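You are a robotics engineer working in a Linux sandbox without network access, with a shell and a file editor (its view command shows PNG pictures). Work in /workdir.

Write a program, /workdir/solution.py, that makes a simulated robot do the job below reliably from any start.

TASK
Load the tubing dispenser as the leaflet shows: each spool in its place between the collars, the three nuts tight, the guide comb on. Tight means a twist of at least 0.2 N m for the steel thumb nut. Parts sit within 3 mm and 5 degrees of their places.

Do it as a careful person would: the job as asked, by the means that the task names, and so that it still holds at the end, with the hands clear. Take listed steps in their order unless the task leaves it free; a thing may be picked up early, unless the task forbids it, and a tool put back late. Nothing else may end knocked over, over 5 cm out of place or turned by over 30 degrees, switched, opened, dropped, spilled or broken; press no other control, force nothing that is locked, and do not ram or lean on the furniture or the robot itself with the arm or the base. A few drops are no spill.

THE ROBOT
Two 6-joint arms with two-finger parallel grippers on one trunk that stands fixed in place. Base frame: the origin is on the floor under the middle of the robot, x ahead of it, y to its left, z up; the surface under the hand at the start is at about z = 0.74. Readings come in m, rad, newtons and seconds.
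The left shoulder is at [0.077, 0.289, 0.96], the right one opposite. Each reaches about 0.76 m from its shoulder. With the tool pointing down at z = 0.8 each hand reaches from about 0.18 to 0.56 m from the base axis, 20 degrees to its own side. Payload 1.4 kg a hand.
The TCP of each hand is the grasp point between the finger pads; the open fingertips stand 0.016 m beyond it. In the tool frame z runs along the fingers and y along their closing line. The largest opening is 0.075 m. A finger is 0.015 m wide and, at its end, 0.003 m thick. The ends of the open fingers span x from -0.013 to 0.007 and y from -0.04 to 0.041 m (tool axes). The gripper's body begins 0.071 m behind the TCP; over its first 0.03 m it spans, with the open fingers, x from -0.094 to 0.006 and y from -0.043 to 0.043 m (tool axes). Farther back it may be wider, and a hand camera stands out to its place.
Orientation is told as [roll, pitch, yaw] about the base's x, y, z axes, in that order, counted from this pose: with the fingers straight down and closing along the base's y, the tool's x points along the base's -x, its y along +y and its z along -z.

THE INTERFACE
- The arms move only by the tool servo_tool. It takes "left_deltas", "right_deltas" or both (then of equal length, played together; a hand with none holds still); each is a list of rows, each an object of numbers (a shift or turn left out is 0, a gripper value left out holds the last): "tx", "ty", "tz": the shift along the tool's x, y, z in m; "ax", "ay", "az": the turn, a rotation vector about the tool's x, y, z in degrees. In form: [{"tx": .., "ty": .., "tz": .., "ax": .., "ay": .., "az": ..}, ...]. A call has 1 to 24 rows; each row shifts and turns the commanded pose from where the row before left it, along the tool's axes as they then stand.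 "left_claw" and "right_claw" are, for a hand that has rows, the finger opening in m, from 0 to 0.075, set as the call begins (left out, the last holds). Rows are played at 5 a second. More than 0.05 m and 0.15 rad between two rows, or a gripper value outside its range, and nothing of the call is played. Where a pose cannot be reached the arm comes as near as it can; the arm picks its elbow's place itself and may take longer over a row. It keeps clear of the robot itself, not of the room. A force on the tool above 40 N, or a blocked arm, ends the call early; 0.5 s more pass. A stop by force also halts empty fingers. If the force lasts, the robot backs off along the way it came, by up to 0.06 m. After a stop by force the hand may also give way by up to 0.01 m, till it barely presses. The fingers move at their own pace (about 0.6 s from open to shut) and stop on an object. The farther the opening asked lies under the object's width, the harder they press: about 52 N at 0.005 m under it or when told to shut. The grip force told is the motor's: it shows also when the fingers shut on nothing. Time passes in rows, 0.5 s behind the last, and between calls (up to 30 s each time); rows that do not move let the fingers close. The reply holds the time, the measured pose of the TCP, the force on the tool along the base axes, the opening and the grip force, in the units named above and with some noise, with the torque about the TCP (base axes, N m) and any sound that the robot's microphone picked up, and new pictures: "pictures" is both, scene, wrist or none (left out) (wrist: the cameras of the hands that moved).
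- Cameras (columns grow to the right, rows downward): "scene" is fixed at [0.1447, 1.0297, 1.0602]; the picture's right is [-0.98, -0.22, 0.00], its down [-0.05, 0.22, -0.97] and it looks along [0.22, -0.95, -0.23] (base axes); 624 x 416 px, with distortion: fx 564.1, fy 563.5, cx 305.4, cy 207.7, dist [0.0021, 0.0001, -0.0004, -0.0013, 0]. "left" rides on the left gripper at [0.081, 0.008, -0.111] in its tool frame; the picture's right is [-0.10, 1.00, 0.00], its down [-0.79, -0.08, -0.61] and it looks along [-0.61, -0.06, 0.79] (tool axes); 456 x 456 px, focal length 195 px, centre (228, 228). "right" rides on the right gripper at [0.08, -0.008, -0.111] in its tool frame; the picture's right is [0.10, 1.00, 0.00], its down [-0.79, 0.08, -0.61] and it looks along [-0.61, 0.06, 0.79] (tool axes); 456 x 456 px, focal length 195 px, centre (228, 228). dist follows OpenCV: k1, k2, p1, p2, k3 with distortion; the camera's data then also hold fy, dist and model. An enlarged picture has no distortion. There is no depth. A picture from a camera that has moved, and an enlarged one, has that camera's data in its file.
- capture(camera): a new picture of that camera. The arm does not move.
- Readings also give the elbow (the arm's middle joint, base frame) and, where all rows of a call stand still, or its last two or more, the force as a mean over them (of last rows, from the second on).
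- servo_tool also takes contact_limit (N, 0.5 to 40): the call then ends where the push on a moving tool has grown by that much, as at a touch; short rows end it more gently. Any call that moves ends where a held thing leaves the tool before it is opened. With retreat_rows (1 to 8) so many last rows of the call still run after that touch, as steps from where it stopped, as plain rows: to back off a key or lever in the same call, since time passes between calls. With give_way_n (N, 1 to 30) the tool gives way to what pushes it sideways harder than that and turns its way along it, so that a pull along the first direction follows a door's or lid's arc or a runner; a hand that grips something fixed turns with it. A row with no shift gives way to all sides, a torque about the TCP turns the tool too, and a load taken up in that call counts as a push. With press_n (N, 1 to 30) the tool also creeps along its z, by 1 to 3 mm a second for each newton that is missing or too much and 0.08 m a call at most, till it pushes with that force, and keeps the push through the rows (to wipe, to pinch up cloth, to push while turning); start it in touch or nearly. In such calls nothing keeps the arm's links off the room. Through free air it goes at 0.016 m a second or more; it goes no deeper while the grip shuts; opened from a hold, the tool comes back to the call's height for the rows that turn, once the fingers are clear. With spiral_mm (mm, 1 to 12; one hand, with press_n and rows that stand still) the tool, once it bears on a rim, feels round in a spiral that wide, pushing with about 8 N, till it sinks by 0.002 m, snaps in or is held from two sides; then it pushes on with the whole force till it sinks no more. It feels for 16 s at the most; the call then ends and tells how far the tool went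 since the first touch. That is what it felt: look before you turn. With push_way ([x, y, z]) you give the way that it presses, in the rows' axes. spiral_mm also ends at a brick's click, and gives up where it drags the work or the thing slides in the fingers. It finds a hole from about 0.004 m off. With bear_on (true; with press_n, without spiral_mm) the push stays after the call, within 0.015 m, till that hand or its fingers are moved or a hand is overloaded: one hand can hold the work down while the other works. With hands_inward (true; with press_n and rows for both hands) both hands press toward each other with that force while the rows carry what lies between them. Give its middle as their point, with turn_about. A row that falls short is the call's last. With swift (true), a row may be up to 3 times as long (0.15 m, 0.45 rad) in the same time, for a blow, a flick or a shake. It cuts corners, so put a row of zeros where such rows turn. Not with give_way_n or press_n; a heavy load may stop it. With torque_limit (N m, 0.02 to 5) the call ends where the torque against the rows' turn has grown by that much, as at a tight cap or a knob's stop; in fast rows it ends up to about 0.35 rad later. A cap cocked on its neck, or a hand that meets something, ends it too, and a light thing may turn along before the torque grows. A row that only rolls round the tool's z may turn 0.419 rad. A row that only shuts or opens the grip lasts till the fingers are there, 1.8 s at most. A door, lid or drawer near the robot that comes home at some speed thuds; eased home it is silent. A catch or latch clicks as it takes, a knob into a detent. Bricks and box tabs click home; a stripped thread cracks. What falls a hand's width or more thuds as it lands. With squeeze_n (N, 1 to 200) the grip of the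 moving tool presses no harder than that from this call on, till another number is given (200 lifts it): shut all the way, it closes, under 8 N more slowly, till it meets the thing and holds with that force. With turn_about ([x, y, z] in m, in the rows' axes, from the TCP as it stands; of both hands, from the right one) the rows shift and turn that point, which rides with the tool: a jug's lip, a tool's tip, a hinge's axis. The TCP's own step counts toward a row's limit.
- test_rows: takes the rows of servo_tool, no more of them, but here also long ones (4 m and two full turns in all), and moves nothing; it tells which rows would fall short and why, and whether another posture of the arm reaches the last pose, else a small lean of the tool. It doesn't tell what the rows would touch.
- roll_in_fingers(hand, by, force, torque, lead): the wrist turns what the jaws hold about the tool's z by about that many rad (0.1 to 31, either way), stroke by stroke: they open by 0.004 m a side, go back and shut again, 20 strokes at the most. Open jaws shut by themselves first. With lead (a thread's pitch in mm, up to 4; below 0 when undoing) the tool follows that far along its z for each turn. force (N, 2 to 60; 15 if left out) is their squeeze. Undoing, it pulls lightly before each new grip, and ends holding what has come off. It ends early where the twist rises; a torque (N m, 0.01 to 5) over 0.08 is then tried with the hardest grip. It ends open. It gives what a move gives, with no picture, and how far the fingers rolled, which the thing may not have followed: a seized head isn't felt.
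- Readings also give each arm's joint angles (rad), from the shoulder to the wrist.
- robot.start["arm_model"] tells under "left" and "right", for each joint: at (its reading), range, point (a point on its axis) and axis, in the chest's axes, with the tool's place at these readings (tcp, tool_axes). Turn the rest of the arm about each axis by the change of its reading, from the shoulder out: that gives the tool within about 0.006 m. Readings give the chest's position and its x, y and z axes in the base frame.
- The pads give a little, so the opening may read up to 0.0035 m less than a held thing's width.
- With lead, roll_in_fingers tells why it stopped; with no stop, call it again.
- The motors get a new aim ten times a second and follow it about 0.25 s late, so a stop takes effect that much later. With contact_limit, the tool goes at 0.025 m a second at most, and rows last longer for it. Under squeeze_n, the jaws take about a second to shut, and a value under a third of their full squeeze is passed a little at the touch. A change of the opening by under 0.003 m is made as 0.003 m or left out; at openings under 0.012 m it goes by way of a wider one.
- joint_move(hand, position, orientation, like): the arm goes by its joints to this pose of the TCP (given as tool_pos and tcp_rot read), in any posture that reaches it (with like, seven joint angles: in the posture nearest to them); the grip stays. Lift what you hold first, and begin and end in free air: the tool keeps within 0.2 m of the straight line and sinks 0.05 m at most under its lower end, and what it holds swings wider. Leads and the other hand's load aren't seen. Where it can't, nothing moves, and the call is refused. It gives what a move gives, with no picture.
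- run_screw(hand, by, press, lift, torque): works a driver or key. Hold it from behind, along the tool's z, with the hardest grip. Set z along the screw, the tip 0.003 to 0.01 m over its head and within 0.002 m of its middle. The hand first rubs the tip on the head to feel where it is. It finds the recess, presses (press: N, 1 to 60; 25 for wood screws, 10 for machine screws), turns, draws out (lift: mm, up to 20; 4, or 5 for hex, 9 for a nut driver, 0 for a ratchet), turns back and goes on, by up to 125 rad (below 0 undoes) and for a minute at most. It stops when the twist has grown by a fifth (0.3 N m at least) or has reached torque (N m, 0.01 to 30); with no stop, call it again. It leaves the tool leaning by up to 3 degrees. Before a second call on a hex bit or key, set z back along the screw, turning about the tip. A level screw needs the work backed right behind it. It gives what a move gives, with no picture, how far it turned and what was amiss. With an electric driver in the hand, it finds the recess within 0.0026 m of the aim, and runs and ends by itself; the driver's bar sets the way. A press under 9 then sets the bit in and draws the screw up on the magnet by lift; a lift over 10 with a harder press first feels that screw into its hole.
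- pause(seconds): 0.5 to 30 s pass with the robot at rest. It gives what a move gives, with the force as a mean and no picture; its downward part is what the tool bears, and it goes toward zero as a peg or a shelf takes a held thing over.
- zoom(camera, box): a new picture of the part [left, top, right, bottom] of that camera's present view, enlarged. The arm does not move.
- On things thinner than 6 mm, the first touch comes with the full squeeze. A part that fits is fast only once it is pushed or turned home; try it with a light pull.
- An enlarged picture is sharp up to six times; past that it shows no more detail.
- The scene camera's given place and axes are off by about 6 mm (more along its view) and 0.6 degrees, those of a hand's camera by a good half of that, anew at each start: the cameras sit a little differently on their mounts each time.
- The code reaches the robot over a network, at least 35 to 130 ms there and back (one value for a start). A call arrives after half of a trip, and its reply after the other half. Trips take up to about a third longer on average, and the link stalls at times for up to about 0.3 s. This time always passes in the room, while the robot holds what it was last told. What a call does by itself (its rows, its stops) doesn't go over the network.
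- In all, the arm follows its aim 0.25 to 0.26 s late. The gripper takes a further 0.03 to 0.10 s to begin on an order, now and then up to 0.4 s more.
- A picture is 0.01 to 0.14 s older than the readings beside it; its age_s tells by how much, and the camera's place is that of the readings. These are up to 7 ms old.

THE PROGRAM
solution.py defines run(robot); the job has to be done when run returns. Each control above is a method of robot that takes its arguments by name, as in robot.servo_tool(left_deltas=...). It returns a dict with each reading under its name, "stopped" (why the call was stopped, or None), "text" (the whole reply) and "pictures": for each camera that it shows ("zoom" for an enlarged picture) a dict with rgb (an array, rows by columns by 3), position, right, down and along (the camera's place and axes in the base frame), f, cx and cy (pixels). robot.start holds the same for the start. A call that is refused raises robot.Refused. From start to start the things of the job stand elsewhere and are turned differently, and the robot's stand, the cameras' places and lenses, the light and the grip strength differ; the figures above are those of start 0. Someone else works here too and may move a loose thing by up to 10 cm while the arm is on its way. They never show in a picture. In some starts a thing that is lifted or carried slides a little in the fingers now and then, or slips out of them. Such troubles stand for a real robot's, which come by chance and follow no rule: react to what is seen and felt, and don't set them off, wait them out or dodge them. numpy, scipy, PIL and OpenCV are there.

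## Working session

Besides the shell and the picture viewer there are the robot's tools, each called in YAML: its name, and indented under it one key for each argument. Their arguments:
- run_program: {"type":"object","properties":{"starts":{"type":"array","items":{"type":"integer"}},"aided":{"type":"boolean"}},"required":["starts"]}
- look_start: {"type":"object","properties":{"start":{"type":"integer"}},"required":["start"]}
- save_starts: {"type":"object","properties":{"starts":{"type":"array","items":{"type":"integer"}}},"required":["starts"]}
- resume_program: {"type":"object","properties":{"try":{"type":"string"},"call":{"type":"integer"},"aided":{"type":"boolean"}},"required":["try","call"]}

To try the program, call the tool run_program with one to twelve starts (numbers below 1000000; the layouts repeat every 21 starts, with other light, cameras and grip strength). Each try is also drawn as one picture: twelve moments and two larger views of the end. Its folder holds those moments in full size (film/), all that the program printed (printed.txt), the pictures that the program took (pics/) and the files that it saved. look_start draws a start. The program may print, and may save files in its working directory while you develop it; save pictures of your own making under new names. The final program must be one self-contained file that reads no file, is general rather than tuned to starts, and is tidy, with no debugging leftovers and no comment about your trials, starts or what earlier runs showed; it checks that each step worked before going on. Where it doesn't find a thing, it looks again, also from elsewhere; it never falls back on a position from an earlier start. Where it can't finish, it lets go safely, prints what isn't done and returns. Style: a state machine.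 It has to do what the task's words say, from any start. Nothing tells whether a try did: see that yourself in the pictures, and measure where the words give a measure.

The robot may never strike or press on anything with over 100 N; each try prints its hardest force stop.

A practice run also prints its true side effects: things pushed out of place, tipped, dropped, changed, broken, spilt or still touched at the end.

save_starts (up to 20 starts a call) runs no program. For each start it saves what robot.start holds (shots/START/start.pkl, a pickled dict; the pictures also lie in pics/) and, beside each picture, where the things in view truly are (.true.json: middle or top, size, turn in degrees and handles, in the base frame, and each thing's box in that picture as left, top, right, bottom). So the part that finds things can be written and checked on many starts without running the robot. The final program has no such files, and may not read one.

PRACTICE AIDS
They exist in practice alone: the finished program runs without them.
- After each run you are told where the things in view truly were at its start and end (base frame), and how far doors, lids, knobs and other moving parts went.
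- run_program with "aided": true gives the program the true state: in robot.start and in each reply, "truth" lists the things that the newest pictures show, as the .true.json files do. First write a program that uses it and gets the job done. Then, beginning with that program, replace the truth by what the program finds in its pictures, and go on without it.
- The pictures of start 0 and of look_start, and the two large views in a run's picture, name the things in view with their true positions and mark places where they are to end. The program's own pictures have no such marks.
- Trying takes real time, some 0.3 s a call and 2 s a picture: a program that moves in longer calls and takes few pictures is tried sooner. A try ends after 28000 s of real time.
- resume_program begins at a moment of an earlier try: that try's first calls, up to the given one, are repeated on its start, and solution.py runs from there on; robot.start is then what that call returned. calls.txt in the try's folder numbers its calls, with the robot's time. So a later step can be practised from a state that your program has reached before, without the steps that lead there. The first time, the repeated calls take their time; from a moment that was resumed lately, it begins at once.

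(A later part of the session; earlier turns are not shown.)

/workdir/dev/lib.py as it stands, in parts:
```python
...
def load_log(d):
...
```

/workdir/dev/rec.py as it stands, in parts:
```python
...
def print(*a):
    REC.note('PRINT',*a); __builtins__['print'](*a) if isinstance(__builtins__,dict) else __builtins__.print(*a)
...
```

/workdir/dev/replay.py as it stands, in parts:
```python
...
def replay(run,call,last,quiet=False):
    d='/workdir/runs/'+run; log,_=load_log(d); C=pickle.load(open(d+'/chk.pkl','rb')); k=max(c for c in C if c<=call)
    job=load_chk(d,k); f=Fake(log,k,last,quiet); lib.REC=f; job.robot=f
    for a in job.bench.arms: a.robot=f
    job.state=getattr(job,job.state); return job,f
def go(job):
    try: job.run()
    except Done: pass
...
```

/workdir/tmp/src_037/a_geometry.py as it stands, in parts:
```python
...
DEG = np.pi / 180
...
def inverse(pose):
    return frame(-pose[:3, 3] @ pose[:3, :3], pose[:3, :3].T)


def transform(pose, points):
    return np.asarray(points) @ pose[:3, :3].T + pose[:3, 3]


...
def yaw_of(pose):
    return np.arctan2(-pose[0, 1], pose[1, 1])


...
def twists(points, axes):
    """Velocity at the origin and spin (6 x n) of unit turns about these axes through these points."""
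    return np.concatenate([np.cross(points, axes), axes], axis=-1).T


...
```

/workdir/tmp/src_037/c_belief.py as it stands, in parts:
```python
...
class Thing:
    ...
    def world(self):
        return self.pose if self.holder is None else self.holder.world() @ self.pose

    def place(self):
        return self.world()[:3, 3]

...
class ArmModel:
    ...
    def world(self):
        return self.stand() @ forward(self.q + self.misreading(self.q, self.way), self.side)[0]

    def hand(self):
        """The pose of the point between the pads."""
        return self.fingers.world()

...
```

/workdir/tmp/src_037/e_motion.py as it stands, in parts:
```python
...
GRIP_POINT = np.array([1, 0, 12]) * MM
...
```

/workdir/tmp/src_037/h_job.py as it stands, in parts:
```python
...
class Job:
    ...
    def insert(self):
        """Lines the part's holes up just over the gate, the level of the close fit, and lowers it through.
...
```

View /workdir/tmp/a.png

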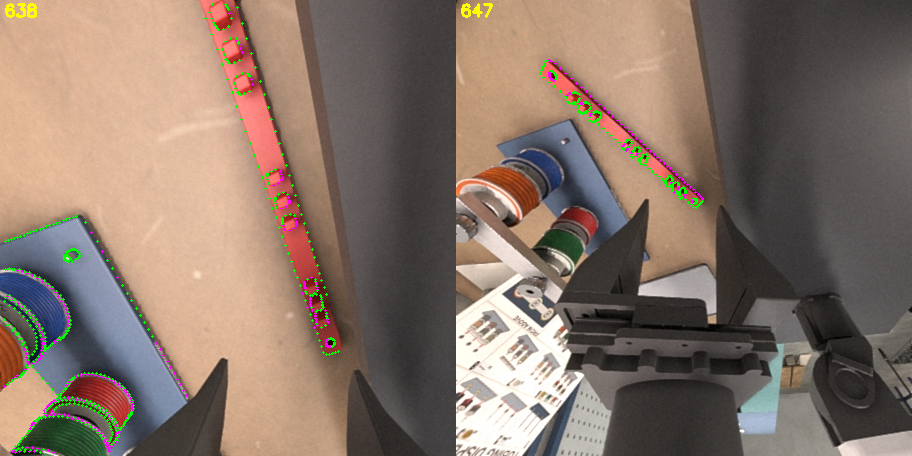

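```bash
cd /workdir && cat src/b_shapes.py src/e_motion.py
```

```text
# ---------------------------------------------------------------- shapes

class Drum:
    """An upright cylinder."""

    def __init__(self, radius, low, high, x=0.0, y=0.0, ends=(True, True)):
        self.radius, self.low, self.high = radius * MM, low * MM, high * MM
        self.middle, self.ends = np.array([x, y]) * MM, ends

    def outlines(self, eye):
        lines = [circle(self.radius, z, *self.middle) for z, seen in zip((self.low, self.high), self.ends) if seen]
        away = eye[:2] - self.middle
        if length(away) > self.radius:
            for sign in (-1, 1):
                angle = np.arctan2(away[1], away[0]) + sign * np.arccos(self.radius / length(away))
                x, y = self.middle + self.radius * np.array([np.cos(angle), np.sin(angle)])
                lines.append(straight((x, y, self.low), (x, y, self.high), (np.cos(angle), np.sin(angle), 0)))
        return lines

    def hides(self, points, eye, grow):
        start, way = points[:, :2] - self.middle, eye - points
        a, b = (way[:, :2] ** 2).sum(1) + 1e-12, (start * way[:, :2]).sum(1)
        root = np.sqrt(np.maximum(b * b - a * ((start ** 2).sum(1) - (self.radius + grow) ** 2), 0))
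        caps = np.sort((np.array([self.low - grow, self.high + grow]) - points[:, 2]) / (way[:, 2] + 1e-12), 0)
        return np.maximum((-b - root) / a, caps[0]).clip(0) < np.minimum((-b + root) / a, caps[1]).clip(None, 1)

    def distance(self, points):
        sideways = np.linalg.norm(points[:, :2] - self.middle, axis=1) - self.radius
        return outside(np.stack([sideways, np.maximum(self.low - points[:, 2], points[:, 2] - self.high)], 1))


class Block:
    """A convex solid, given by its faces' outward normals and their distances from the origin."""

    def __init__(self, normals, offsets):
        scale = np.linalg.norm(normals, axis=1)
        self.normals, self.offsets = np.array(normals) / scale[:, None], np.array(offsets) * MM / scale

    def outlines(self, eye):
        return []

    def hides(self, points, eye, grow):
        rate = (eye - points) @ self.normals.T + 1e-12
        crossing = (self.offsets + grow[:, None] - points @ self.normals.T) / rate
        return np.where(rate < 0, crossing, 0).max(1).clip(0) < np.where(rate > 0, crossing, 1).min(1).clip(None, 1)

    def distance(self, points):
        return outside(points @ self.normals.T - self.offsets)


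class Box(Block):
    """A box. If its edges are rounded, only its contour is sought; a tint is the colour that ends there."""

    def __init__(self, xs, ys, zs, rounding=0.0, tint=None):
        self.limits, self.rounding, self.tint = np.array([xs, ys, zs]) * MM, rounding * MM, tint
        offsets = np.array([-xs[0], -ys[0], -zs[0], xs[1], ys[1], zs[1]])
        super().__init__(np.vstack([-np.eye(3), np.eye(3)]), offsets - 0.3 * rounding)

    def outlines(self, eye):
        lines, core = [], self.limits + (self.rounding, -self.rounding)
        for along, a, b in ((0, 1, 2), (1, 2, 0), (2, 0, 1)):
            for i, j in ((0, 0), (0, 1), (1, 0), (1, 1)):
                ends, out = np.zeros((2, 3)), np.zeros(3)
                ends[:, along], ends[:, a], ends[:, b] = core[along], core[a, i], core[b, j]
                out[a], out[b] = 2 * i - 1, 2 * j - 1
                facing = np.count_nonzero((eye - ends[0]) * out > 0)
                if facing == 1 or (facing == 2 and not self.rounding):
                    normal = np.cross(eye - ends[0], np.eye(3)[along])
                    normal *= np.sign(normal @ out) / length(normal)
                    lines.append(straight(*ends + self.rounding * normal, out, self.tint))
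        return lines


def outside(excesses):
    return np.linalg.norm(excesses.clip(0), axis=1) + excesses.max(1).clip(None, 0)


def line(points, tangents, outward, tint=None):
    """Edge samples as rows of: point, tangent, outward direction, colour that falls off outward."""
    columns = points, tangents, outward, (0, 0, 0) if tint is None else tint
    return np.hstack([np.broadcast_to(column, points.shape) for column in columns])


def circle(radius, z, x=0.0, y=0.0):
    angles = np.linspace(0, 2 * np.pi, int(16 + 1.4 * radius / MM), endpoint=False)
    outward = np.stack([np.cos(angles), np.sin(angles), 0 * angles], 1)
    return line((x, y, z) + radius * outward, np.cross(UP, outward), outward)


def straight(start, end, outward, tint=None):
    span = np.subtract(end, start)
    count = int(np.clip(length(span) / (2.5 * MM), 2, 40))
    return line(start + np.outer((np.arange(count) + 0.5) / count, span), span / length(span), outward, tint)


def lattice(*spans):
    """Points on the faces of a box whose spans are given in mm."""
    ticks = [np.linspace(low, high, int((high - low) / 8) + 2) for low, high in spans]
    points = np.stack(np.meshgrid(*ticks), -1).reshape(-1, 3)
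    return points[((points == points.min(0)) | (points == points.max(0))).any(1)] * MM


class Shape:
    """Solids and further edges (holes, printed rings), about the middle of the thing's underside."""

    def __init__(self, solids, marks=(), width=0, height=0, reach=None, weight=0.0):
        self.solids, self.marks, self.weight = solids, list(marks), weight
        self.width, self.height = width * MM, height * MM
        self.round = reach is None
        self.reach = self.width / 2 if self.round else reach * MM
        if self.round:
            self.skin = np.vstack([circle(self.reach, z)[::2, :3] for z in (0, self.height / 2, self.height)])
        else:
            self.skin = lattice((-width / 2, width / 2), (-reach, reach), (0, height))

    def outlines(self, eye):
        return [edge for solid in self.solids for edge in solid.outlines(eye)] + self.marks


def holes(radius, height, ys=(0,)):
    return [circle(radius * MM, z * MM, 0, y * MM) for y in ys for z in (0, height)]


def collar(width, height, weight):
    return Shape([Drum(width / 2, 0.7, height - 0.7)], holes(8, height) + holes(width / 2 - 0.7, height),
                 width, height, weight=weight)


def finger_solids(opening):
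    """The fingers and the gripper's body in the tool's frame."""
    half = opening / 2 / MM
    solids = [Box((-100, 14), (-70, 70), (-100, -52))]
    for s in (-1, 1):
        sides = [(0, -s, 0), (1, 0, 0.11), (-1, 0, 0.66), (0, 0, 1), (0, 0, -1)]
        solids.append(Block(sides + [(0, s, 0.09)], [-half, 7.7, 18.2, 16, 15, half + 4.3]))
        solids.append(Block(sides + [(0, s, 0.42)], [-half, 8, 18.2, -15, 60, half - 0.7]))
    return solids


def finger_skin(opening):
    """Points on the fingers in the tool's frame."""
    return np.array([(x, sign * (opening / 2 / MM + y), z) for z in np.linspace(-56, 16, 10)
                     for x in np.linspace(0.66 * z - 18.2, 7.7 - 0.11 * z, 3 + int((16 - z) / 10))
                     for y in (0, max(4.3 - 0.09 * z, -0.7 - 0.42 * z)) for sign in (-1, 1)]) * MM


def finger_shape(opening):
    """The outline of the fingers' ends as the hand's camera sees it."""
    corners = np.array([(-31.4, 0, -20.2), (-7.9, 0, 15.65), (5.85, 0, 15.9), (5.85, 2.87, 15.9),
                        (9.3, 5.6, -15.5), (10.4, 10.9, -31.2)]) * MM + (0, opening / 2, 0)
    marks = []
    for mirror in ((1, -1, 1), (1, 1, 1)):
        for start, end, outward in zip(corners, corners[1:], ((0, -1, 0), (0, -1, 0), UP, (0, 1, 0), (0, 1, 0))):
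            trim = 0.15 * (end - start)
            marks.append(straight((start + trim) * mirror, (end - trim) * mirror, np.multiply(outward, mirror), DARK))
    return Shape([], marks, reach=60)


BODY_SKIN = np.vstack([lattice((-96, 12), (-48, 48), (-105, -55)), lattice((-78, -10), (-34, 34), (-200, -105))[::2],
                       lattice((12, 66), (-10, 10), (-120, -104)),
                       transform(frame((0.081, 0, -0.11), rot((0, -38 * DEG, 0))), lattice((-15, 15), (-24, 24), (-18, 12)))])
HAND_CORE = np.array([(-44, 0, -125), (-60, 0, -80), (-20, 0, -80), (-15, 0, -40), (0, 0, -10), (25, 0, -110), (70, 0, -110)]) * MM
BLUISH, REDDISH, DARK = (-0.9, 0, 0.9), (0.9, -0.9, 0), (-0.58, -0.58, -0.58)
RODS = (88, 0, -88)
PLATE_TOP, ROD_SHOULDER, ROD_TOP = 12, 127, 146.5
PIN_X, PIN_YS, PIN_TOP = -50, (110, -110), 23.2
TEETH = [group + offset for group in (70, 0, -70) for offset in (-13, 0, 13)]

BASE = Shape(
    [Box((-65.3, 45.6), (-129.6, 129.6), (2.7, PLATE_TOP), 2, BLUISH)]
    + [Drum(5.85, PLATE_TOP, ROD_SHOULDER - 1.5, y=y, ends=(False, True)) for y in RODS]
    + [Drum(3.8, ROD_SHOULDER - 1, ROD_TOP - 2.5, y=y, ends=(False, False)) for y in RODS]
    + [Drum(3, PLATE_TOP, PIN_TOP - 1.5, PIN_X, y, ends=(True, False)) for y in PIN_YS],
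    [circle(2.95 * MM, (ROD_TOP - 0.2) * MM, 0, y * MM) for y in RODS]
    + [circle(1.9 * MM, PIN_TOP * MM, PIN_X * MM, y * MM) for y in PIN_YS], 110, ROD_TOP, reach=146)
SPOOL = Shape([Drum(28, 34, 36), Drum(26.5, 2, 34, ends=(False, False)), Drum(28, 0, 2)],
              holes(8, 36) + holes(23.5, 36) + holes(26.9, 36), 56, 36, weight=0.55)
NUT = Shape([Drum(12.5, 5, 15, ends=(False, True)), Drum(8, 0, 5, ends=(False, False))], holes(4.35, 15), 26, 15,
            weight=0.55)
BAR = Shape([Box((-13, 13), (-108, 108), (0, 12))], holes(4.7, 12, RODS), 26, 12, reach=109, weight=1.5)
COMB = Shape([Box((-8, 8), (-120, 120), (0, 12), 0.4, REDDISH)]
             + [Box((-4, 4), (y - 2.9, y + 2.9), (11, 30), 1) for y in TEETH],
             holes(3.6, 12, PIN_YS), 16, 30, reach=121, weight=0.9)
PLATFORM_FRONT = 172
PLATFORM = Shape([Box((-200, PLATFORM_FRONT), (-445, 445), (790, 865))], reach=480)
SHAPES = {"base": BASE, "brass collar": collar(26, 12, 0.5), "spacer": collar(28, 18, 0.15),
          "white collar": collar(32, 12, 0.1), "spool": SPOOL, "nut": NUT, "bar": BAR, "comb": COMB}

# ---------------------------------------------------------------- moving an arm

class Trouble(Exception):
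    """A step went wrong; the state machine decides how to go on."""


class NoWay(Trouble):
    """The arm has not moved, for want of a clear way."""


ROW_SHIFT, ROW_TURN, CALL_ROWS = 0.048, 0.145, 24
HIGHEST_HAND = TABLE + 0.29
BIAS = np.array([0, -2, -2, -1, 0, 0.5]) / 1000
FRICTION = np.array([4.4, 4.2, 9, 10.3, 8, 6.4]) / 1000
LOAD_FRICTION = np.array([0, 1.26, 0, 0, 0, 0]) / 1000
STIFFNESS = np.array([80, 80, 80, 40, 10, 10])
GRIP_POINT = np.array([1, 0, 12]) * MM


def paces(first, last, shift, turn=0.1):
    """For each row, the part of the way from first to last that is done; it begins and ends slowly."""
    distance, angle = gap(first, last)
    count = int(np.ceil(max(distance / shift, angle / turn))) + 2
    pace = np.minimum(np.minimum(np.arange(count) + 1.0, np.arange(count, 0, -1) - 0.5) / 2.5, 1) ** 1.5
    return np.cumsum(pace) / pace.sum()


class Arm(ArmModel):
    """Moves a hand to true poses. The aim, the joint angles commanded, leads by the lag of friction and load."""

    def __init__(self, robot, belief, name):
        super().__init__(belief, name)
        self.robot = robot
        self.begin_at(robot.start)
        picture = robot.start["pictures"][name]
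        self.lens = picture["f"], np.array([picture["cx"], picture["cy"]]), len(picture["rgb"])
        self.fingers.settle(self.world(), [0.5 * MM] * 3 + [0.2 * DEG] * 3, self)

    def begin_at(self, reply):
        """At the start, and after a stop of either arm, the commanded pose is the measured one."""
        self.read(reply)
        self.aim, self.command = self.q, forward(self.q, self.side)[0]

    def load(self):
        return next((thing for thing in self.belief.members
                     if getattr(thing, "holder", None) is self and thing is not self.fingers), None)

    def play(self, aims, opening=None, **options):
        """Takes the aim through these joint angles, in one row each unless that is too far."""
        path = [self.aim]
        for goal in np.clip(aims, LOWEST + (0, 0, 0.3, 0, 0, 0), HIGHEST):
            distance, angle = gap(forward(path[-1], self.side)[0], forward(goal, self.side)[0])
            path += list(np.linspace(path[-1], goal, int(1.05 * max(distance / ROW_SHIFT, angle / ROW_TURN)) + 2)[1:])
        if opening is not None:
            options[self.name + "_claw"] = float(np.clip(opening, 0, 0.075))
        for first in range(1, len(path), CALL_ROWS):
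            self.send(path[first:first + CALL_ROWS], options)

    def send(self, aims, options):
        """One call. The rows are rounded as the robot rounds them, so that the commanded pose stays known."""
        rows, command = [], self.command
        for aim in aims:
            step = inverse(command) @ forward(aim, self.side)[0]
            shift, turn = step[:3, 3].round(4), (rotvec(step) / DEG).round(2)
            command = command @ frame(shift, rot(turn * DEG))
            rows.append(dict(zip(("tx", "ty", "tz", "ax", "ay", "az"), [*shift.tolist(), *turn.tolist()])))
        self.read(self.robot.servo_tool(**{self.name + "_deltas": rows}, **options))
        self.aim, self.command = aims[-1], command
        if self.reply["stopped"]:
            for member in self.belief.members:
                if isinstance(member, Arm):
                    member.begin_at(self.reply)
            raise Trouble(f"the {self.name} arm was {self.reply['stopped']}")
        if "out of reach" in self.reply["text"]:
            self.regain()

    def regain(self):
        """Commands the pose that the hand has, since a row that fell short leaves the commanded one unknown."""
        self.aim = self.q + self.lags(self.q)[0]
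        self.command = forward(self.aim, self.side)[0]
        self.read(self.robot.joint_move(hand=self.name, position=self.command[:3, 3].tolist(),
                                        orientation=angles_of(self.command).tolist(), like=np.insert(self.aim, 2, 0).tolist()))
        REC.note("   PRINT regained", (self.aim - self.q) / MM)

    def grip(self, opening, **options):
        self.play([self.aim], opening, **options)

    def lags(self, q):
        """How far the aim must lead the joints to hold them here, and how much more to move them."""
        pose, points, axes = forward(q, self.side)
        weight = self.load().shape.weight if self.load() else 0.0
        return (BIAS + weight * np.cross(axes, pose[:3, 3] - points)[:, 2] / STIFFNESS,
                FRICTION + LOAD_FRICTION * np.abs(gravity_torques(q, self.side)))

    def twist(self):
        """The torque with which the hand turns what it holds clockwise, as seen from above."""
        return self.reply[self.name + "_moment"][2]

    def follow(self, poses, wait=0, **options):
        """Takes the hand through the poses, after so many rows of waiting."""
        q, way, travel = self.q.copy(), self.way.copy(), np.zeros(6)
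        bias, friction = self.lags(q)
        pull = np.clip((self.aim - q - bias) / friction, -1.3, 1.3)
        aims = [self.aim] * wait
        for pose in poses:
            step = self.solve(pose, way)[0] - q
            step *= np.abs(step) > 0.0005
            travel = np.where(step * travel < 0, 0, travel) + step
            way, q, pull = np.clip(way + step / 0.003, -1, 1), q + step, np.where(step, np.sign(step), pull)
            bias, friction = self.lags(q)
            aims.append(q + bias + pull * friction)
        self.play(aims, **options)
        REC.notes.append((REC.n(), self.name, q.copy(), self.q.copy(), self.aim.copy(), pull.copy(), travel.copy(), True, bias, friction, self.opening, REC.load(self), REC.state))
        moved = np.abs(travel) > 0.008
        self.way[moved] = pull[moved]

    def move(self, goal, shift=0.03, **options):
        start = self.hand()
        self.follow([between(start, goal, part) for part in paces(start, goal, shift)], **options)

    def sink(self, depth, **options):
        """Lowers the aim as it is, so that each joint goes on against the same friction."""
        aimed = forward(self.aim, self.side)[0]
        self.play([backward(lifted(aimed, -depth * part), self.side)[0]
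                   for part in paces(aimed, lifted(aimed, depth), 0.007)], **options)

    def land(self, goal, points, within):
        """Comes down on goal, and does so again while these points of the hand miss their places sideways."""
        allowance = np.zeros(3)
        for tolerance in (*within * 1.15 ** np.arange(7), 5 * MM):
            self.move(shifted(goal, allowance), shift=0.01)
            misses = transform(goal, points) - transform(self.hand(), points)
            REC.note("   land", misses[:, :2].ravel() / MM, "high", -misses[:, 2] / MM)
            if (np.linalg.norm(misses[:, :2], axis=1).max() < tolerance
                    and np.abs(misses[:, 2]).max() < 2 * MM + tolerance / 2):
                return
            if np.abs(misses).max() > 0.016:
                break
            allowance = np.clip(allowance + 0.35 * misses.mean(0), -4 * MM, 4 * MM)
            self.move(lifted(goal, 0.012), shift=0.012)
        raise Trouble(f"the {self.name} hand does not get to its goal")

    def route(self, *stops):
        """Poses on a way through these stops on which the joints turn evenly."""
        poses = []
        for first, last in zip(stops, stops[1:]):
            start, end = (backward(pose, self.side)[0] for pose in (first, last))
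            poses += [forward(start + part * (end - start), self.side)[0] for part in paces(first, last, 0.036)]
        return poses

    def above(self, hand):
        """The poses within reach among some that lie above this one and nearer to the shoulder, or behind it."""
        inward = -arm_plane(self.bearing(hand[:3, 3]))[0]
        poses = [shifted(hand, back * inward + up * UP) for back in (0, 0.04, 0.09, 0.16) for up in (0.02, 0.06, 0.11, 0.18)]
        poses.append(shifted(hand, -0.04 * hand[:3, 2]))
        return [pose for pose in poses if pose[2, 3] < HIGHEST_HAND and self.solve(pose)[1] > 5 * MM]

    def look(self, points=None):
        """A picture; it is taken anew if the arm has crept on since its last reading."""
        picture = self.picture(points)
        if length(picture["position"] - (forward(self.q, self.side)[0] @ CAMERA_MOUNTS[self.name])[:3, 3]) > 2 * MM:
            REC.note("   crept")
            self.read(self.robot.pause(seconds=0.8))
            picture = self.picture(points)
        return View(self, picture)

    def picture(self, points, margin=10):
        """What the hand's camera shows; given points, enlarged to a square round them."""
        if points is None:
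            return self.robot.capture(camera=self.name)["pictures"][self.name]
        focal, centre, size = self.lens
        local = transform(inverse(self.camera()), points)
        pixels = (centre + focal * local[:, :2] / local[:, 2:].clip(0.02)).clip(0, size)
        side = int(np.clip(np.ptp(pixels, axis=0).max() + 2 * margin, size / 6, size))
        left, top = (int(value) for value in np.clip((pixels.min(0) + pixels.max(0) - side) / 2, 0, size - side))
        return self.robot.zoom(camera=self.name, box=[left, top, left + side, top + side])["pictures"]["zoom"]

    def gaze(self, target, distance, yaw, tilt):
        """The hand's pose that puts the target this far off in the part of the picture clear of the fingers."""
        axes = hand_axes(yaw, tilt)
        sight = np.array([-0.13, 0, 0.99])
        return frame(target - axes @ (distance * sight + CAMERA_MOUNTS[self.name][:3, 3]), axes)

    def sees(self, hand, points):
        """Whether most of these points are in sight from this pose of the hand, past the robot's platform."""
        eye = (hand @ inverse(self.fingers.pose) @ self.mount())[:3, 3]
        return PLATFORM.solids[0].hides(points, eye, np.zeros(len(points))).mean() < 0.3

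    def bearing(self, place):
        return np.arctan2(place[1] - self.side * SHOULDER[1], place[0] - SHOULDER[0])
```

```bash
cd /workdir && cat dev/replay.py dev/lib.py dev/ov.py dev/rec.py; ls runs/037_start99 runs/037_start99/film; grep -n -i comb runs/037_start99/*.txt | head -20; sed -n 640,648p runs/037_start99/calls.txt | cut -c1-300
```

```text
# replay(run, call): job at the checkpoint, wired to a robot that gives the logged replies
import sys; sys.path.insert(0,'/workdir/dev')
import lib
from lib import *
class Done(Exception): pass
class Fake:
    class Refused(Exception): pass
    def __init__(s,log,k,last,quiet=False): s.log,s.k,s.last=log,k,last; s.notes=[]; s.state=''; s.quiet=quiet
    def n(s): return s.k
    def load(s,a): return None
    def note(s,*a):
        if not s.quiet: print('[%d]'%s.k,*a)
    def __getattr__(s,n):
        if n.startswith('__'): raise AttributeError(n)
        def g(**kw):
            if s.k>=s.last: raise Done()
            s.k+=1; name,_,r=s.log[s.k]
            assert name==n,(s.k,name,n)
            r=dict(r); r['pictures']={k:with_rgb(p) for k,p in r.get('pictures',{}).items()}
            return r
        return g
def replay(run,call,last,quiet=False):
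    d='/workdir/runs/'+run; log,_=load_log(d); C=pickle.load(open(d+'/chk.pkl','rb')); k=max(c for c in C if c<=call)
    job=load_chk(d,k); f=Fake(log,k,last,quiet); lib.REC=f; job.robot=f
    for a in job.bench.arms: a.robot=f
    job.state=getattr(job,job.state); return job,f
def go(job):
    try: job.run()
    except Done: pass
def model(view,things,others,k=2):
    im=cv2.resize(view.rgb,None,fx=k,fy=k,interpolation=cv2.INTER_CUBIC); e=Edges(view,things,others)
    for u,v in e.pixels: cv2.circle(im,(int((u+.5)*k),int((v+.5)*k)),1,(0,255,0),-1)
    return im
import glob, sys, pickle, time
import numpy as np, cv2
np.set_printoptions(precision=2,suppress=True,linewidth=220)
for _f in sorted(glob.glob('/workdir/src/*.py')): exec(compile(open(_f).read(),_f,'exec'),globals())
def draw(view,k=2):
    im=cv2.resize(view.rgb,None,fx=k,fy=k,interpolation=cv2.INTER_CUBIC)
    if hasattr(view,'last'):
        e,h=view.last
        for (u,v),w in zip(e.pixels,h): cv2.circle(im,(int((u+.5)*k),int((v+.5)*k)),1,(0,255,0) if w>0.4 else (255,0,0),-1)
    return im
def save(name,ims,cols=2):
    ims=list(ims)
    while len(ims)%cols: ims.append(np.zeros_like(ims[0]))
    cv2.imwrite(name,np.vstack([np.hstack(ims[i:i+cols]) for i in range(0,len(ims),cols)])[...,::-1])
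def kind_of(name):
    for k,v in (('brass','brass collar'),('spacer','spacer'),('white','white collar'),('spool','spool'),('nut','nut'),('bar','bar'),('comb','comb')):
        if k in name: return v
from PIL import Image
import os
def load_log(d):
    log,notes=pickle.load(open(d+'/log.pkl','rb'))
    fs=sorted(glob.glob(d+'/pics/*.png'),key=lambda f:int(os.path.basename(f).split('_')[0]))
    for i,(n,kw,r) in enumerate(log):
        if isinstance(r,dict):
            for k,p in r.get('pictures',{}).items():
                f=next((f for f in fs if f.endswith('_'+k+'.png')),None); p['file']=f
                if f: fs.remove(f)
    return log,notes
def with_rgb(p):
    p=dict(p); p['rgb']=np.array(Image.open(p['file']).convert('RGB')); return p
import io, zlib
class _U(pickle.Unpickler):
    def persistent_load(s,p): return None if p=='robot' else SHAPES[p[6:]] if p.startswith('shape:') else globals()[p[6:]]
def load_chk(d,call=None):
    C=pickle.load(open(d+'/chk.pkl','rb')); k=max(C) if call is None else max(c for c in C if c<=call)
    return _U(io.BytesIO(zlib.decompress(C[k][2]))).load()
# ov.py RUN call call ... : overlays of fits -> tmp/a.png
import sys; sys.path.insert(0,'/workdir/dev')
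from lib import *
d='/workdir/runs/'+sys.argv[1]; log,_=load_log(d); base,fits=pickle.load(open(d+'/fits.pkl','rb'))
args=sys.argv[2:]; plain='-p' in args; args=[a for a in args if a!='-p']
calls=[c for a in args for c in (range(int(a.split('-')[0]),int(a.split('-')[1])+1) if '-' in a else [int(a)])]
ims=[]
for c in calls:
    r=log[c-base][2]
    if not isinstance(r,dict): continue
    for k,p in r.get('pictures',{}).items():
        im=cv2.resize(with_rgb(p)['rgb'],(456,456)).copy(); F=[f for f in fits if f[0]==c]
        if F and not plain:
            for (u,v),h in zip(F[-1][1].astype(float),F[-1][2]): cv2.circle(im,(int(u+.5),int(v+.5)),1,(0,255,0) if h else (255,0,255),-1)
        cv2.putText(im,str(c),(4,16),0,0.55,(255,255,0),2); ims.append(im)
save('/workdir/tmp/a.png',ims,min(4,len(ims)))

# ---- dev recorder
import pickle as _pk, traceback as _tb, time as _time, os as _os, sys as _sys, base64 as _b64, zlib as _zl, io as _io
np.set_printoptions(precision=1,suppress=True,linewidth=220)
class Rec:
    def __init__(s,robot):
        s._r=robot; s.start=robot.start; s.Refused=robot.Refused; s.log=[('start',{},s._strip(robot.start))]; s.notes=[]; s.truth=robot.start.get('truth'); s.lines=[]; s.base=0; s.fits=[]; s.chk={}
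    def n(s): return s.base+len(s.log)-1
    def note(s,*a):
        s.lines.append('[%d] '%s.n()+' '.join(('%.2f'%x if isinstance(x,float) else str(x)) for x in a))
    def load(s,arm): p=arm.load(); return p and p.kind
    def _strip(s,r):
        r=dict(r); r.pop('arm_model',None)
        if 'pictures' in r: r['pictures']={k:{a:b for a,b in p.items() if a!='rgb'} for k,p in r['pictures'].items()}
        return r
    def __getattr__(s,n):
        if n.startswith('__'): raise AttributeError(n)
        f=getattr(s._r,n)
        def g(**kw):
            try: r=f(**kw)
            except s.Refused as e:
                s.log.append((n,kw,str(e))); s.note('REFUSED',str(e)); raise
            s.log.append((n,kw,s._strip(r)))
            if r.get('truth'): s.truth=r['truth']
            if r.get('stopped'): s.note('STOPPED',r['stopped'])
            for l in r.get('text','').split('\n'):
                if 'sound' in l or 'heard' in l: s.note('SOUND',l)
            return r
        return g
_fit=View.fit
def _fit2(self,things,others,sought=()):
    r=_fit(self,things,others,sought)
    if hasattr(self,'last'):
        e,h=self.last; REC.fits.append((REC.n(),e.pixels.astype(np.float16),(h>0.4)))
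    if sought: REC.note('   fit',' '.join('%s %.2f/%d'%(t.kind,*r[t]) for t in r if t in sought),'|',' '.join('%s %.2f/%d'%(t.kind[:5],*r[t]) for t in r if t not in sought and r[t][1] and r[t][0]<0.42))
    return r
View.fit=_fit2
class _P(_pk.Pickler):
    def persistent_id(s,o):
        if o is REC: return 'robot'
        if isinstance(o,Shape):
            for k,v in SHAPES.items(): 
                if v is o: return 'shape:'+k
        if o is PLATFORM: return 'class:PLATFORM'
        if isinstance(o,type) and globals().get(o.__name__) is o: return 'class:'+o.__name__
class _U(_pk.Unpickler):
    def persistent_load(s,p):
        return REC if p=='robot' else SHAPES[p[6:]] if p.startswith('shape:') else globals()[p[6:]]
def _dump(job):
    st=job.state; job.state=st.__name__; keep=[a.reply for a in job.bench.arms]
    for a in job.bench.arms: a.reply=REC._strip(a.reply)
    f=_io.BytesIO(); _P(f).dump(job); job.state=st
    for a,k in zip(job.bench.arms,keep): a.reply=k
    return _zl.compress(f.getvalue())
def print(*a):
    REC.note('PRINT',*a); __builtins__['print'](*a) if isinstance(__builtins__,dict) else __builtins__.print(*a)
RESUME=None; STOP=lambda job: False; HOOK=None
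def run(robot):
    global REC
    REC=Rec(robot); t0=_time.time(); job=None
    try:
        if RESUME:
            REC.base=RESUME[0]; job=_U(_io.BytesIO(_zl.decompress(_b64.b64decode(RESUME[1])))).load(); job.state=getattr(job,job.state)
        else: job=Job(REC)
        REC.job=job
        if HOOK: HOOK(job)
        while job.state is not None and not STOP(job):
            nm=REC.state=job.state.__name__; p=job.plan
            REC.note('==',nm,len(job.placed),*((p.part.kind,p.arm.name,'tilt %.0f'%(180-lean_of(p.grasp.hand)/DEG),'merit %.2f'%p.merit,p.aim,(p.goal.pose[:2,3]*100) if p.aim!='seat' else '','lean %.0f'%(lean_of(p.goal.pose)/DEG),p.grasp.hand[1,3]*1000) if nm=='approach' else ()))
            if nm in ('choose','tighten','carry','start_nut','recover','gauge_nut','approach'): REC.chk[REC.n()]=(nm,len(job.placed),_dump(job))
            job.state=job.step() if hasattr(job,'step') else job.state()
        if job.state is not None: REC.chk[REC.n()]=(job.state.__name__,len(job.placed),_dump(job))
    except Exception: print(_tb.format_exc()[-700:])
    _pk.dump((REC.log,REC.notes),open('log.pkl','wb')); _pk.dump((REC.base,REC.fits),open('fits.pkl','wb')); _pk.dump(REC.chk,open('chk.pkl','wb')); open('notes.txt','w').write('\n'.join(REC.lines)+'\n')
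    print('placed',len(job.placed) if job else 0,'tight',len(job.tight),'calls',REC.n(),'real %.0f s'%(_time.time()-t0))
runs/037_start99:
calls.txt
chk.pkl
film
film.png
fits.pkl
log.pkl
notes.txt
pics
printed.txt
solution.py

runs/037_start99/film:
00_0s.png
01_60s.png
02_107s.png
03_154s.png
04_244s.png
05_376s.png
06_591s.png
07_775s.png
08_962s.png
09_1131s.png
10_1408s.png
11_1688s.png
runs/037_start99/notes.txt:47:[23]    fit comb 0.68/314 | 
runs/037_start99/notes.txt:810:[634] == approach 19 comb right tilt 10 merit 0.00 aside [42. -6.] lean 0 0.00
runs/037_start99/notes.txt:813:[638]    fit comb 0.68/266 | 
runs/037_start99/notes.txt:814:[638]    confirm comb [68.1]
runs/037_start99/notes.txt:818:[643] PRINT Step 20: the fingers did not get the comb.
runs/037_start99/notes.txt:823:[647]    fit comb 0.70/313 | 
runs/037_start99/notes.txt:842:[664] PRINT Step 20: the comb or its place is out of reach.
runs/037_start99/notes.txt:881:[699] PRINT Step 20: no comb is to be found.
runs/037_start99/notes.txt:886:[701]    fit comb 0.69/304 | 
runs/037_start99/notes.txt:905:[718] PRINT Step 20: the comb or its place is out of reach.
runs/037_start99/notes.txt:944:[753] PRINT Step 20: no comb is to be found.
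runs/037_start99/notes.txt:949:[755]    fit comb 0.70/304 | 
runs/037_start99/notes.txt:968:[772] PRINT Step 20: the comb or its place is out of reach.
runs/037_start99/notes.txt:971:[775] PRINT Not done. Not in place: comb. Nuts not tight: 0.
runs/037_start99/printed.txt:3:Step 20: the fingers did not get the comb.
runs/037_start99/printed.txt:4:Step 20: the comb or its place is out of reach.
runs/037_start99/printed.txt:5:Step 20: no comb is to be found.
runs/037_start99/printed.txt:6:Step 20: the comb or its place is out of reach.
runs/037_start99/printed.txt:7:Step 20: no comb is to be found.
runs/037_start99/printed.txt:8:Step 20: the comb or its place is out of reach.
640 1491.3 s capture
641 1492.9 s servo_tool
642 1494.3 s servo_tool
643 1495.5 s servo_tool
644 1496.7 s servo_tool
645 1498.1 s servo_tool
646 1503.3 s servo_tool
647 1503.4 s capture
648 1506.7 s servo_tool
```

```bash
cd /workdir && cat src/c_belief.py src/d_vision.py
```

```text
# ---------------------------------------------------------------- what is believed of arms and things

class Belief:
    """The joint covariance of the errors of all members: arms and things."""

    def __init__(self):
        self.cov, self.members = np.zeros((0, 0)), []

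    def enrol(self, member, sigmas):
        known = len(self.cov)
        self.cov = np.pad(self.cov, (0, len(sigmas)))
        self.members.append(member)
        member.index = np.arange(known, len(self.cov))
        self.renew(member.index, sigmas)

    def renew(self, index, sigmas, keep=0.0):
        """Lets these errors keep only a part of what is known of them, and adds this much doubt."""
        self.cov[index, :] *= keep
        self.cov[:, index] *= keep
        self.cov[index, index] += np.square(sigmas)

    def correct(self, step):
        for member in self.members:
            member.correct(step[member.index])

    def snapshot(self):
        return self.cov.copy(), [dict(vars(member)) for member in self.members]

    def restore(self, snapshot):
        self.cov = snapshot[0].copy()
        for member, state in zip(self.members, snapshot[1]):
            vars(member).update(state)


RESTING = np.array([4 * MM, 4 * MM, 0.15 * MM, 0.05 * DEG, 0.05 * DEG, 2 * DEG])


class Thing:
    """A rigid thing; its pose is told in the robot's frame, or in that of the arm or thing that holds it."""

    def __init__(self, belief, kind, shape):
        self.belief, self.kind, self.shape, self.colour = belief, kind, shape, None
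        self.pose, self.holder, self.known = np.eye(4), None, False
        belief.enrol(self, RESTING)

    def settle(self, pose, sigmas=RESTING, holder=None):
        self.pose = pose if holder is None else inverse(holder.world()) @ pose
        self.holder, self.known = holder, True
        self.belief.renew(self.index, sigmas)

    def doubt(self, sigmas):
        self.belief.renew(self.index, sigmas, keep=1.0)

    def correct(self, step):
        self.pose = frame(self.pose[:3, 3] + step[:3], rot(step[3:]) @ self.pose[:3, :3])

    def world(self):
        return self.pose if self.holder is None else self.holder.world() @ self.pose

    def place(self):
        return self.world()[:3, 3]

    def skin(self):
        return transform(self.world(), self.shape.skin)

    def distance(self, points):
        local = transform(inverse(self.world()), points)
        return min(solid.distance(local).min() for solid in self.shape.solids)

    def twists(self):
        """How the thing moves with each error of the belief."""
        if self.holder is None:
            matrix, axes = np.zeros((6, len(self.belief.cov))), np.eye(3)
        else:
            matrix, axes = self.holder.twists(), self.holder.world()[:3, :3]
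        matrix[:, self.index] = free_twists(self.world(), axes)
        return matrix


CAMERA_MOUNTS = {"left": frame((0.0803, 0.008, -0.1103), rot((-0.4964, -0.5476, 1.6018))),
                 "right": frame((0.0807, -0.008, -0.1101), rot((-0.5332, -0.4842, 1.4155)))}
OFFSET, LOCAL, BACKLASH, SAG, STAND, MOUNT = (slice(6 * i, 6 * i + 6) for i in range(6))
LOCAL_SIGMA = 0.09 * DEG
USUAL_ERRORS = np.concatenate([
    np.array([0, 0, 0, 1.5, 0, 0]) * DEG, np.zeros(6), np.array([-15, -4, -1, -3, -9, -6]) * DEG / 100,
    np.array([0, 0.05, 0.05, 0.4, 1, 0]) * DEG, [6 * MM, 0, 0, 0, -0.4 * DEG, 0], np.zeros(6)])
ERROR_SIGMAS = np.concatenate([
    np.array([0.7, 1, 1, 2.2, 1.6, 1.6]) * DEG, np.full(6, LOCAL_SIGMA), np.full(6, 0.04 * DEG),
    np.array([0.01, 0.05, 0.1, 0.4, 0.6, 0.01]) * DEG,
    [8 * MM, 4 * MM, 4 * MM], [0.4 * DEG] * 3, [3 * MM] * 3, [0.3 * DEG] * 3])


class ArmModel:
    """Where an arm truly is, given its joint readings and the errors learnt so far."""

    def __init__(self, belief, name):
        self.belief, self.name, self.side = belief, name, 1 if name == "left" else -1
        self.errors, self.way = USUAL_ERRORS.copy(), np.zeros(6)
        self.q, self.opening, self.reply = None, 0.075, None
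        belief.enrol(self, ERROR_SIGMAS)
        self.fingers = Thing(belief, "fingers", finger_shape(self.opening))

    def read(self, reply):
        q = np.delete(reply[self.name + "_joint angles"], 2)
        pose, points, axes = forward(q, self.side)
        levers = np.cross(axes, pose[:3, 3] - points)
        q += levers @ np.linalg.solve(levers.T @ levers + 0.01 * np.eye(3), reply[self.name + "_tool_pos"] - pose[:3, 3])
        if self.q is not None and np.abs(q - self.q).max() > 0.0025:
            keep = 0.9 * np.exp(-length(q - self.q) / 0.6)
            self.errors[LOCAL] *= keep
            self.belief.renew(self.index[LOCAL], np.full(6, LOCAL_SIGMA * np.sqrt(1 - keep ** 2)), keep)
            self.way = np.clip(self.way + (q - self.q) / 0.003, -1, 1)
        self.q, self.opening, self.reply = q, reply[self.name + "_opening"], reply

    def correct(self, step):
        self.errors = self.errors + step

    def doubt(self):
        self.belief.renew(self.index[LOCAL], np.full(6, 3 * LOCAL_SIGMA), keep=1.0)

    def misreading(self, q, way):
        errors = self.errors
        return errors[OFFSET] + errors[LOCAL] + errors[BACKLASH] * way + errors[SAG] * gravity_torques(q, self.side)

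    def stand(self):
        errors = self.errors[STAND]
        return turned(frame(errors[:3]), errors[3:], SHOULDER * (1, self.side, 1))

    def world(self):
        return self.stand() @ forward(self.q + self.misreading(self.q, self.way), self.side)[0]

    def hand(self):
        """The pose of the point between the pads."""
        return self.fingers.world()

    def mount(self):
        errors = self.errors[MOUNT]
        return turned(shifted(CAMERA_MOUNTS[self.name], errors[:3]), errors[3:],
                      CAMERA_MOUNTS[self.name][:3, 3] + errors[:3])

    def camera(self):
        return self.world() @ self.mount()

    def solve(self, hand, way=0.0):
        """The readings at which the hand truly has this pose, and the reach to spare."""
        q, spare = backward(inverse(self.stand()) @ hand @ inverse(self.fingers.pose), self.side)
        q = q - self.misreading(q, way)
        return q, min(spare, 0.15 * (q - LOWEST).min(), 0.15 * (HIGHEST - q).min())

    def twists(self, of_camera=False):
        _, points, axes = forward(self.q + self.misreading(self.q, self.way), self.side)
        joints = twists(points, axes)
        matrix = np.zeros((6, len(self.belief.cov)))
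        matrix[:, self.index] = np.hstack([
            joints, joints, joints * self.way, joints * gravity_torques(self.q, self.side),
            free_twists(frame(points[0]), np.eye(3)), free_twists(self.camera(), self.world()[:3, :3]) * of_camera])
        return matrix


# ---------------------------------------------------------------- fitting edges to a picture

def sample(image, pixels):
    pixels = pixels.astype(np.float32).reshape(len(pixels), -1, 2)
    return cv2.remap(image, pixels, None, cv2.INTER_LINEAR, borderMode=cv2.BORDER_REPLICATE)


def gradients(rgb):
    smooth = cv2.GaussianBlur(rgb.astype(np.float32), (0, 0), 0.7)
    return cv2.Scharr(smooth, -1, 1, 0, scale=1 / 32), cv2.Scharr(smooth, -1, 0, 1, scale=1 / 32)


def edge_field(dx, dy):
    """For each pixel, cosine and sine of twice the edge's direction, scaled by how clear the edge is."""
    xx, yy, xy = (dx * dx).sum(2), (dy * dy).sum(2), (dx * dy).sum(2)
    around = cv2.GaussianBlur(xx + yy, (0, 0), 3)
    return np.dstack([xx - yy, 2 * xy]) / (xx + yy + 0.4 * around + 40)[..., None]


def doubled(normals):
    return np.stack([normals[:, 0] ** 2 - normals[:, 1] ** 2, 2 * normals[:, 0] * normals[:, 1]], 1)


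class Edges:
    """The edge samples of some things that a view should show."""

    def __init__(self, view, things, others):
        self.view, self.things = view, things
        eye = view.arm.camera()[:3, 3]
        rows, owners, groups = [], [], []
        for number, thing in enumerate(things):
            for samples in thing.shape.outlines(transform(inverse(thing.world()), eye)):
                rows.append(samples)
                owners += [number] * len(samples)
                groups += [len(rows)] * len(samples)
        self.rows, self.owners = np.vstack(rows), np.array(owners)
        self.project()
        seen = view.shows(self.points, self.pixels, others, things, self.owners)
        groups = np.array(groups)[seen]
        self.rows, self.owners = self.rows[seen], self.owners[seen]
        self.shares = np.minimum(1, 6 / np.bincount(groups)[groups]) if seen.any() else np.zeros(0)
        self.project()

    def project(self):
        poses = np.array([thing.world() for thing in self.things])[self.owners]
        offsets, tangents, outward = (np.einsum("nij,nj->ni", poses[:, :3, :3], self.rows[:, k:k + 3])
                                      for k in (0, 3, 6))
        self.points = offsets + poses[:, :3, 3]
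        self.pixels, self.depths, self.slopes = self.view.project(self.points)
        along = np.einsum("nij,nj->ni", self.slopes, tangents)
        normals = along[:, ::-1] * (1, -1) / (np.linalg.norm(along, axis=1, keepdims=True) + 1e-9)
        inward = np.einsum("ni,nij,nj->n", normals, self.slopes, outward) < 0
        self.normals = np.where(inward[:, None], -normals, normals)

    def jacobian(self, directions):
        """How far each sample moves along its direction in the picture with each error of the belief."""
        push = np.einsum("ni,nij->nj", directions, self.slopes)
        wrenches = np.hstack([push, np.cross(self.points, push)])
        camera = self.view.arm.twists(of_camera=True)
        matrix = np.zeros((len(push), camera.shape[1]))
        for number in np.unique(self.owners):
            own = self.owners == number
            matrix[own] = wrenches[own] @ (self.things[number].twists() - camera)
        return matrix

    def match(self, reach):
        """For each sample, the distance along its normal to the likeliest edge, and its clearness."""
        steps = np.arange(-reach - 1, reach + 1.01, 0.5)
        pixels = self.pixels[:, None] + steps[:, None] * self.normals[:, None]
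        dx, dy = sample(self.view.dx, pixels), sample(self.view.dy, pixels)
        nx, ny = self.normals.T[..., None, None]
        across, along, tints = dx * nx + dy * ny, dy * nx - dx * ny, self.rows[:, None, 9:]
        strength = np.where(tints.any(2), -(across * tints).sum(2) - 0.5 * np.abs((along * tints).sum(2)),
                            np.linalg.norm(across, axis=2) - 0.5 * np.linalg.norm(along, axis=2))
        before, middle, after = strength[:, :-2], strength[:, 1:-1], strength[:, 2:]
        merit = np.sqrt(middle.clip(0)) * np.exp(-0.5 * (steps[1:-1] / reach) ** 2) * (middle >= before) * (middle > after)
        best = np.arange(len(merit)), merit.argmax(1)
        bend = np.minimum(before[best] - 2 * middle[best] + after[best], -1e-6)
        distances = steps[1:-1][best[1]] + 0.25 * np.clip((before[best] - after[best]) / bend, -1, 1)
        return distances, np.clip((middle[best] - 2) / 10, 0, 1) * (merit[best] > 0)


class View:
    """A picture from a hand's camera, taken with the arm where it now is."""

    def __init__(self, arm, picture):
        self.arm, self.belief = arm, arm.belief
        self.rgb, self.f = np.ascontiguousarray(picture["rgb"]), picture["f"]
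        self.centre = np.array([picture["cx"], picture["cy"]]) - 0.5
        self.dx, self.dy = gradients(self.rgb)
        self.field = edge_field(self.dx, self.dy)

    def project(self, points):
        """Pixels and depths of points, and how the pixels change with the points."""
        camera = self.arm.camera()
        local = transform(inverse(camera), points)
        depths = np.maximum(local[:, 2], 1e-3)
        flat = local[:, :2] / depths[:, None]
        slopes = (camera[:3, :2].T - flat[..., None] * camera[:3, 2]) * (self.f / depths)[:, None, None]
        return self.centre + self.f * flat, depths, slopes

    def frames(self, points):
        """Whether a fair part of these points lies in the picture, and they don't look too small."""
        pixels, depths, _ = self.project(points)
        inside = ((pixels > 0) & (pixels < self.rgb.shape[1::-1])).all(1)
        return inside.mean() > 0.08 and depths.mean() < 2.1 * MM * self.f

    def shows(self, points, pixels, others, things=(), owners=None):
        """Which points lie in the picture, hidden neither by the hand nor by a thing."""
        seen = ((pixels > 3) & (pixels < np.array(self.rgb.shape[1::-1]) - 4)).all(1)
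        eye = self.arm.camera()[:3, 3]
        screens = [(thing, thing.shape.solids) for thing in dict.fromkeys([*others, *things])]
        if self.arm.fingers not in things:
            screens.append((self.arm.fingers, finger_solids(self.arm.opening)))
        for thing, solids in screens:
            into = inverse(thing.world())
            local, viewpoint = transform(into, points[seen]), transform(into, eye)
            own = owners[seen] == things.index(thing) if thing in things else np.zeros(len(local), bool)
            grow = np.where(own, -0.3 * MM, 0.7 * MM)
            hidden = np.zeros(len(local), bool)
            for solid in solids:
                hidden |= solid.hides(local, viewpoint, grow)
            seen[seen] = ~hidden
        return seen

    def search(self, things, others):
        """The correction, within the belief's doubt, that best lays the things' edges on the picture's."""
        edges = Edges(self, things, others)
        root = np.linalg.cholesky(self.belief.cov)
        count = len(edges.rows)
        if count < 8:
            return np.zeros(len(root))
        moves = np.stack([edges.jacobian(np.tile(axis, (count, 1))) @ root for axis in np.eye(2)], 1)
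        _, sizes, ways = np.linalg.svd(moves.reshape(2 * count, -1) / np.sqrt(count), full_matrices=False)
        ways, sizes = ways[sizes > 0.4][:6], sizes[sizes > 0.4][:6]
        if not len(ways) or sizes[0] < 1.2:
            return np.zeros(len(root))
        some = np.linspace(0, count - 1, min(count, 250)).astype(int)
        moves, pixels, wanted = (moves[some] @ ways.T).reshape(-1, len(ways)), edges.pixels[some], doubled(edges.normals[some])
        random = np.random.default_rng(0)
        guesses, blur = random.normal(0, 1.4, (6000, len(ways))), np.clip(sizes[0] / 4, 1.5, 5)
        for _ in range(5):
            field = cv2.GaussianBlur(self.field, (0, 0), blur)
            found = sample(field, pixels + (guesses @ moves.T).reshape(len(guesses), -1, 2))
            merit = np.einsum("gni,ni->g", found, wanted) / len(some) * max(blur, 1.5) - 0.004 * (guesses ** 2).sum(1)
            best = guesses[np.argsort(-merit)[:40]]
            guesses = np.vstack([best, best.repeat(50, 0) + random.normal(0, 1, (2000, len(ways))) * np.minimum(0.6 * blur / sizes, 0.6)])
            blur = max(0.6 * blur, 0.8)
        return root @ ways.T @ best[0]

    def align(self, things, others, total):
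        """Gauss-Newton steps from the correction total on; gives the new total, information and scores."""
        prior = np.linalg.inv(self.belief.cov)
        information, edges = prior, None
        for reach in (4, 3, 2.5, 2, 1.5):
            if edges is None or reach == 2.5:
                edges = Edges(self, things, others)
            if len(edges.rows) < 4:
                return total, prior, {thing: (0.0, 0) for thing in things}
            misses, clearness = edges.match(reach)
            jacobian, step = edges.jacobian(edges.normals), np.zeros(len(prior))
            noise = np.hypot(0.5, 0.2 * MM * self.f / edges.depths)
            for _ in range(3):
                left = misses - jacobian @ step
                weights = edges.shares * clearness / noise ** 2 / (1 + (left / np.maximum(noise, reach / 3)) ** 2)
                information = prior + jacobian.T @ (jacobian * weights[:, None])
                step = np.linalg.solve(information, jacobian.T @ (weights * misses) - prior @ total)
            self.belief.correct(step)
            total = total + step
            edges.project()
        hits = np.sqrt(clearness) * (np.abs(misses - jacobian @ step) < 1.3 * noise)
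        self.last = edges, hits
        return total, information, {thing: (hits[own].mean() if own.any() else 0.0, own.sum())
                                    for number, thing in enumerate(things) for own in [edges.owners == number]}

    def fit(self, things, others, sought=()):
        """Corrects the belief by the things that the picture bears out; gives (score, samples) of each.
        A sought thing in the hand tells nothing of the arm's pose, so the rest is then sought as well."""
        scores = {}
        while things:
            total = np.zeros(len(self.belief.cov))
            groups = [[thing for thing in things if thing in sought]]
            if any(thing.holder is self.arm for thing in sought):
                groups.append([thing for thing in things if thing not in sought])
            for group in filter(None, groups):
                step = self.search(group, others)
                self.belief.correct(step)
                total += step
            total, information, found = self.align(things, others, total)
            scores.update(found)
            if not any(count and score < FAIR_SCORE for score, count in found.values()):
                cov = np.linalg.inv(information)
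                self.belief.cov = (cov + cov.T) / 2
                break
            self.belief.correct(-total)
            things = [thing for thing in things if found[thing][0] >= FAIR_SCORE]
        return scores


FAIR_SCORE = 0.3
```

```bash
cd /workdir && cat > tmp/q1.py <<'E'
import sys; sys.path.insert(0,'/workdir/dev')
from replay import *
run='037_start99'
log,_=load_log('/workdir/runs/'+run)
for c in (0,23,638,640,647,655,701):
    t=log[c][2].get('truth')
    if t:
        for x in t:
            if 'comb' in x['name']: print(c,x)
for c in range(639,646): r=log[c][2]; print(c,log[c][0],r.get('right_opening'),r.get('right_grip_force'))
job,f=replay(run,634,642)
comb=job.plan.part
print('before',comb.place(),yaw_of(comb.world())/DEG)
go(job)
print('after',comb.place()*1000,yaw_of(comb.world())/DEG, np.sqrt(np.diag(job.bench.belief.cov))[comb.index]*1000)
arm=job.plan.arm
print('hand in comb',(inverse(comb.world())@arm.hand())[:3,3]*1000, job.plan.grasp.hand[:3,3]*1000)
J=arm.fingers.twists()-comb.twists()
p=transform(arm.hand(),GRIP_POINT)
W=np.hstack([np.eye(3),np.cross(p,np.eye(3))])
print('rel sigma',np.sqrt(np.diag(W@J@job.bench.belief.cov@J.T@W.T))*1000)
E
python3 tmp/q1.py; python3 dev/ov.py 037_start99 638 640 647 -p
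```

```text
639 servo_tool 0.0515 0.1
640 capture None None
641 servo_tool 0.0515 0.1
642 servo_tool 0.0515 0.2
643 servo_tool 0.0 32.6
644 servo_tool 0.0522 0.1
645 servo_tool 0.0522 0.1
before [0.19 0.01 0.74] 4.253322213592802
[635]    way (0, 1) 0.018
[636]    way (0, 1) 0.018
[638]    confirm comb [68.08]
[638]    way (0, 28, 1) 0.018
[642]    land [0.42 0.37] high [-0.48]
after [186.25  14.46 739.93] 4.060999878610535 [2.39 1.95 0.11 0.61 0.81 5.25]
hand in comb [ 2.67 -0.32 32.65] [ 3.07  0.   33.15]
rel sigma [0.79 0.89 0.7 ]
```

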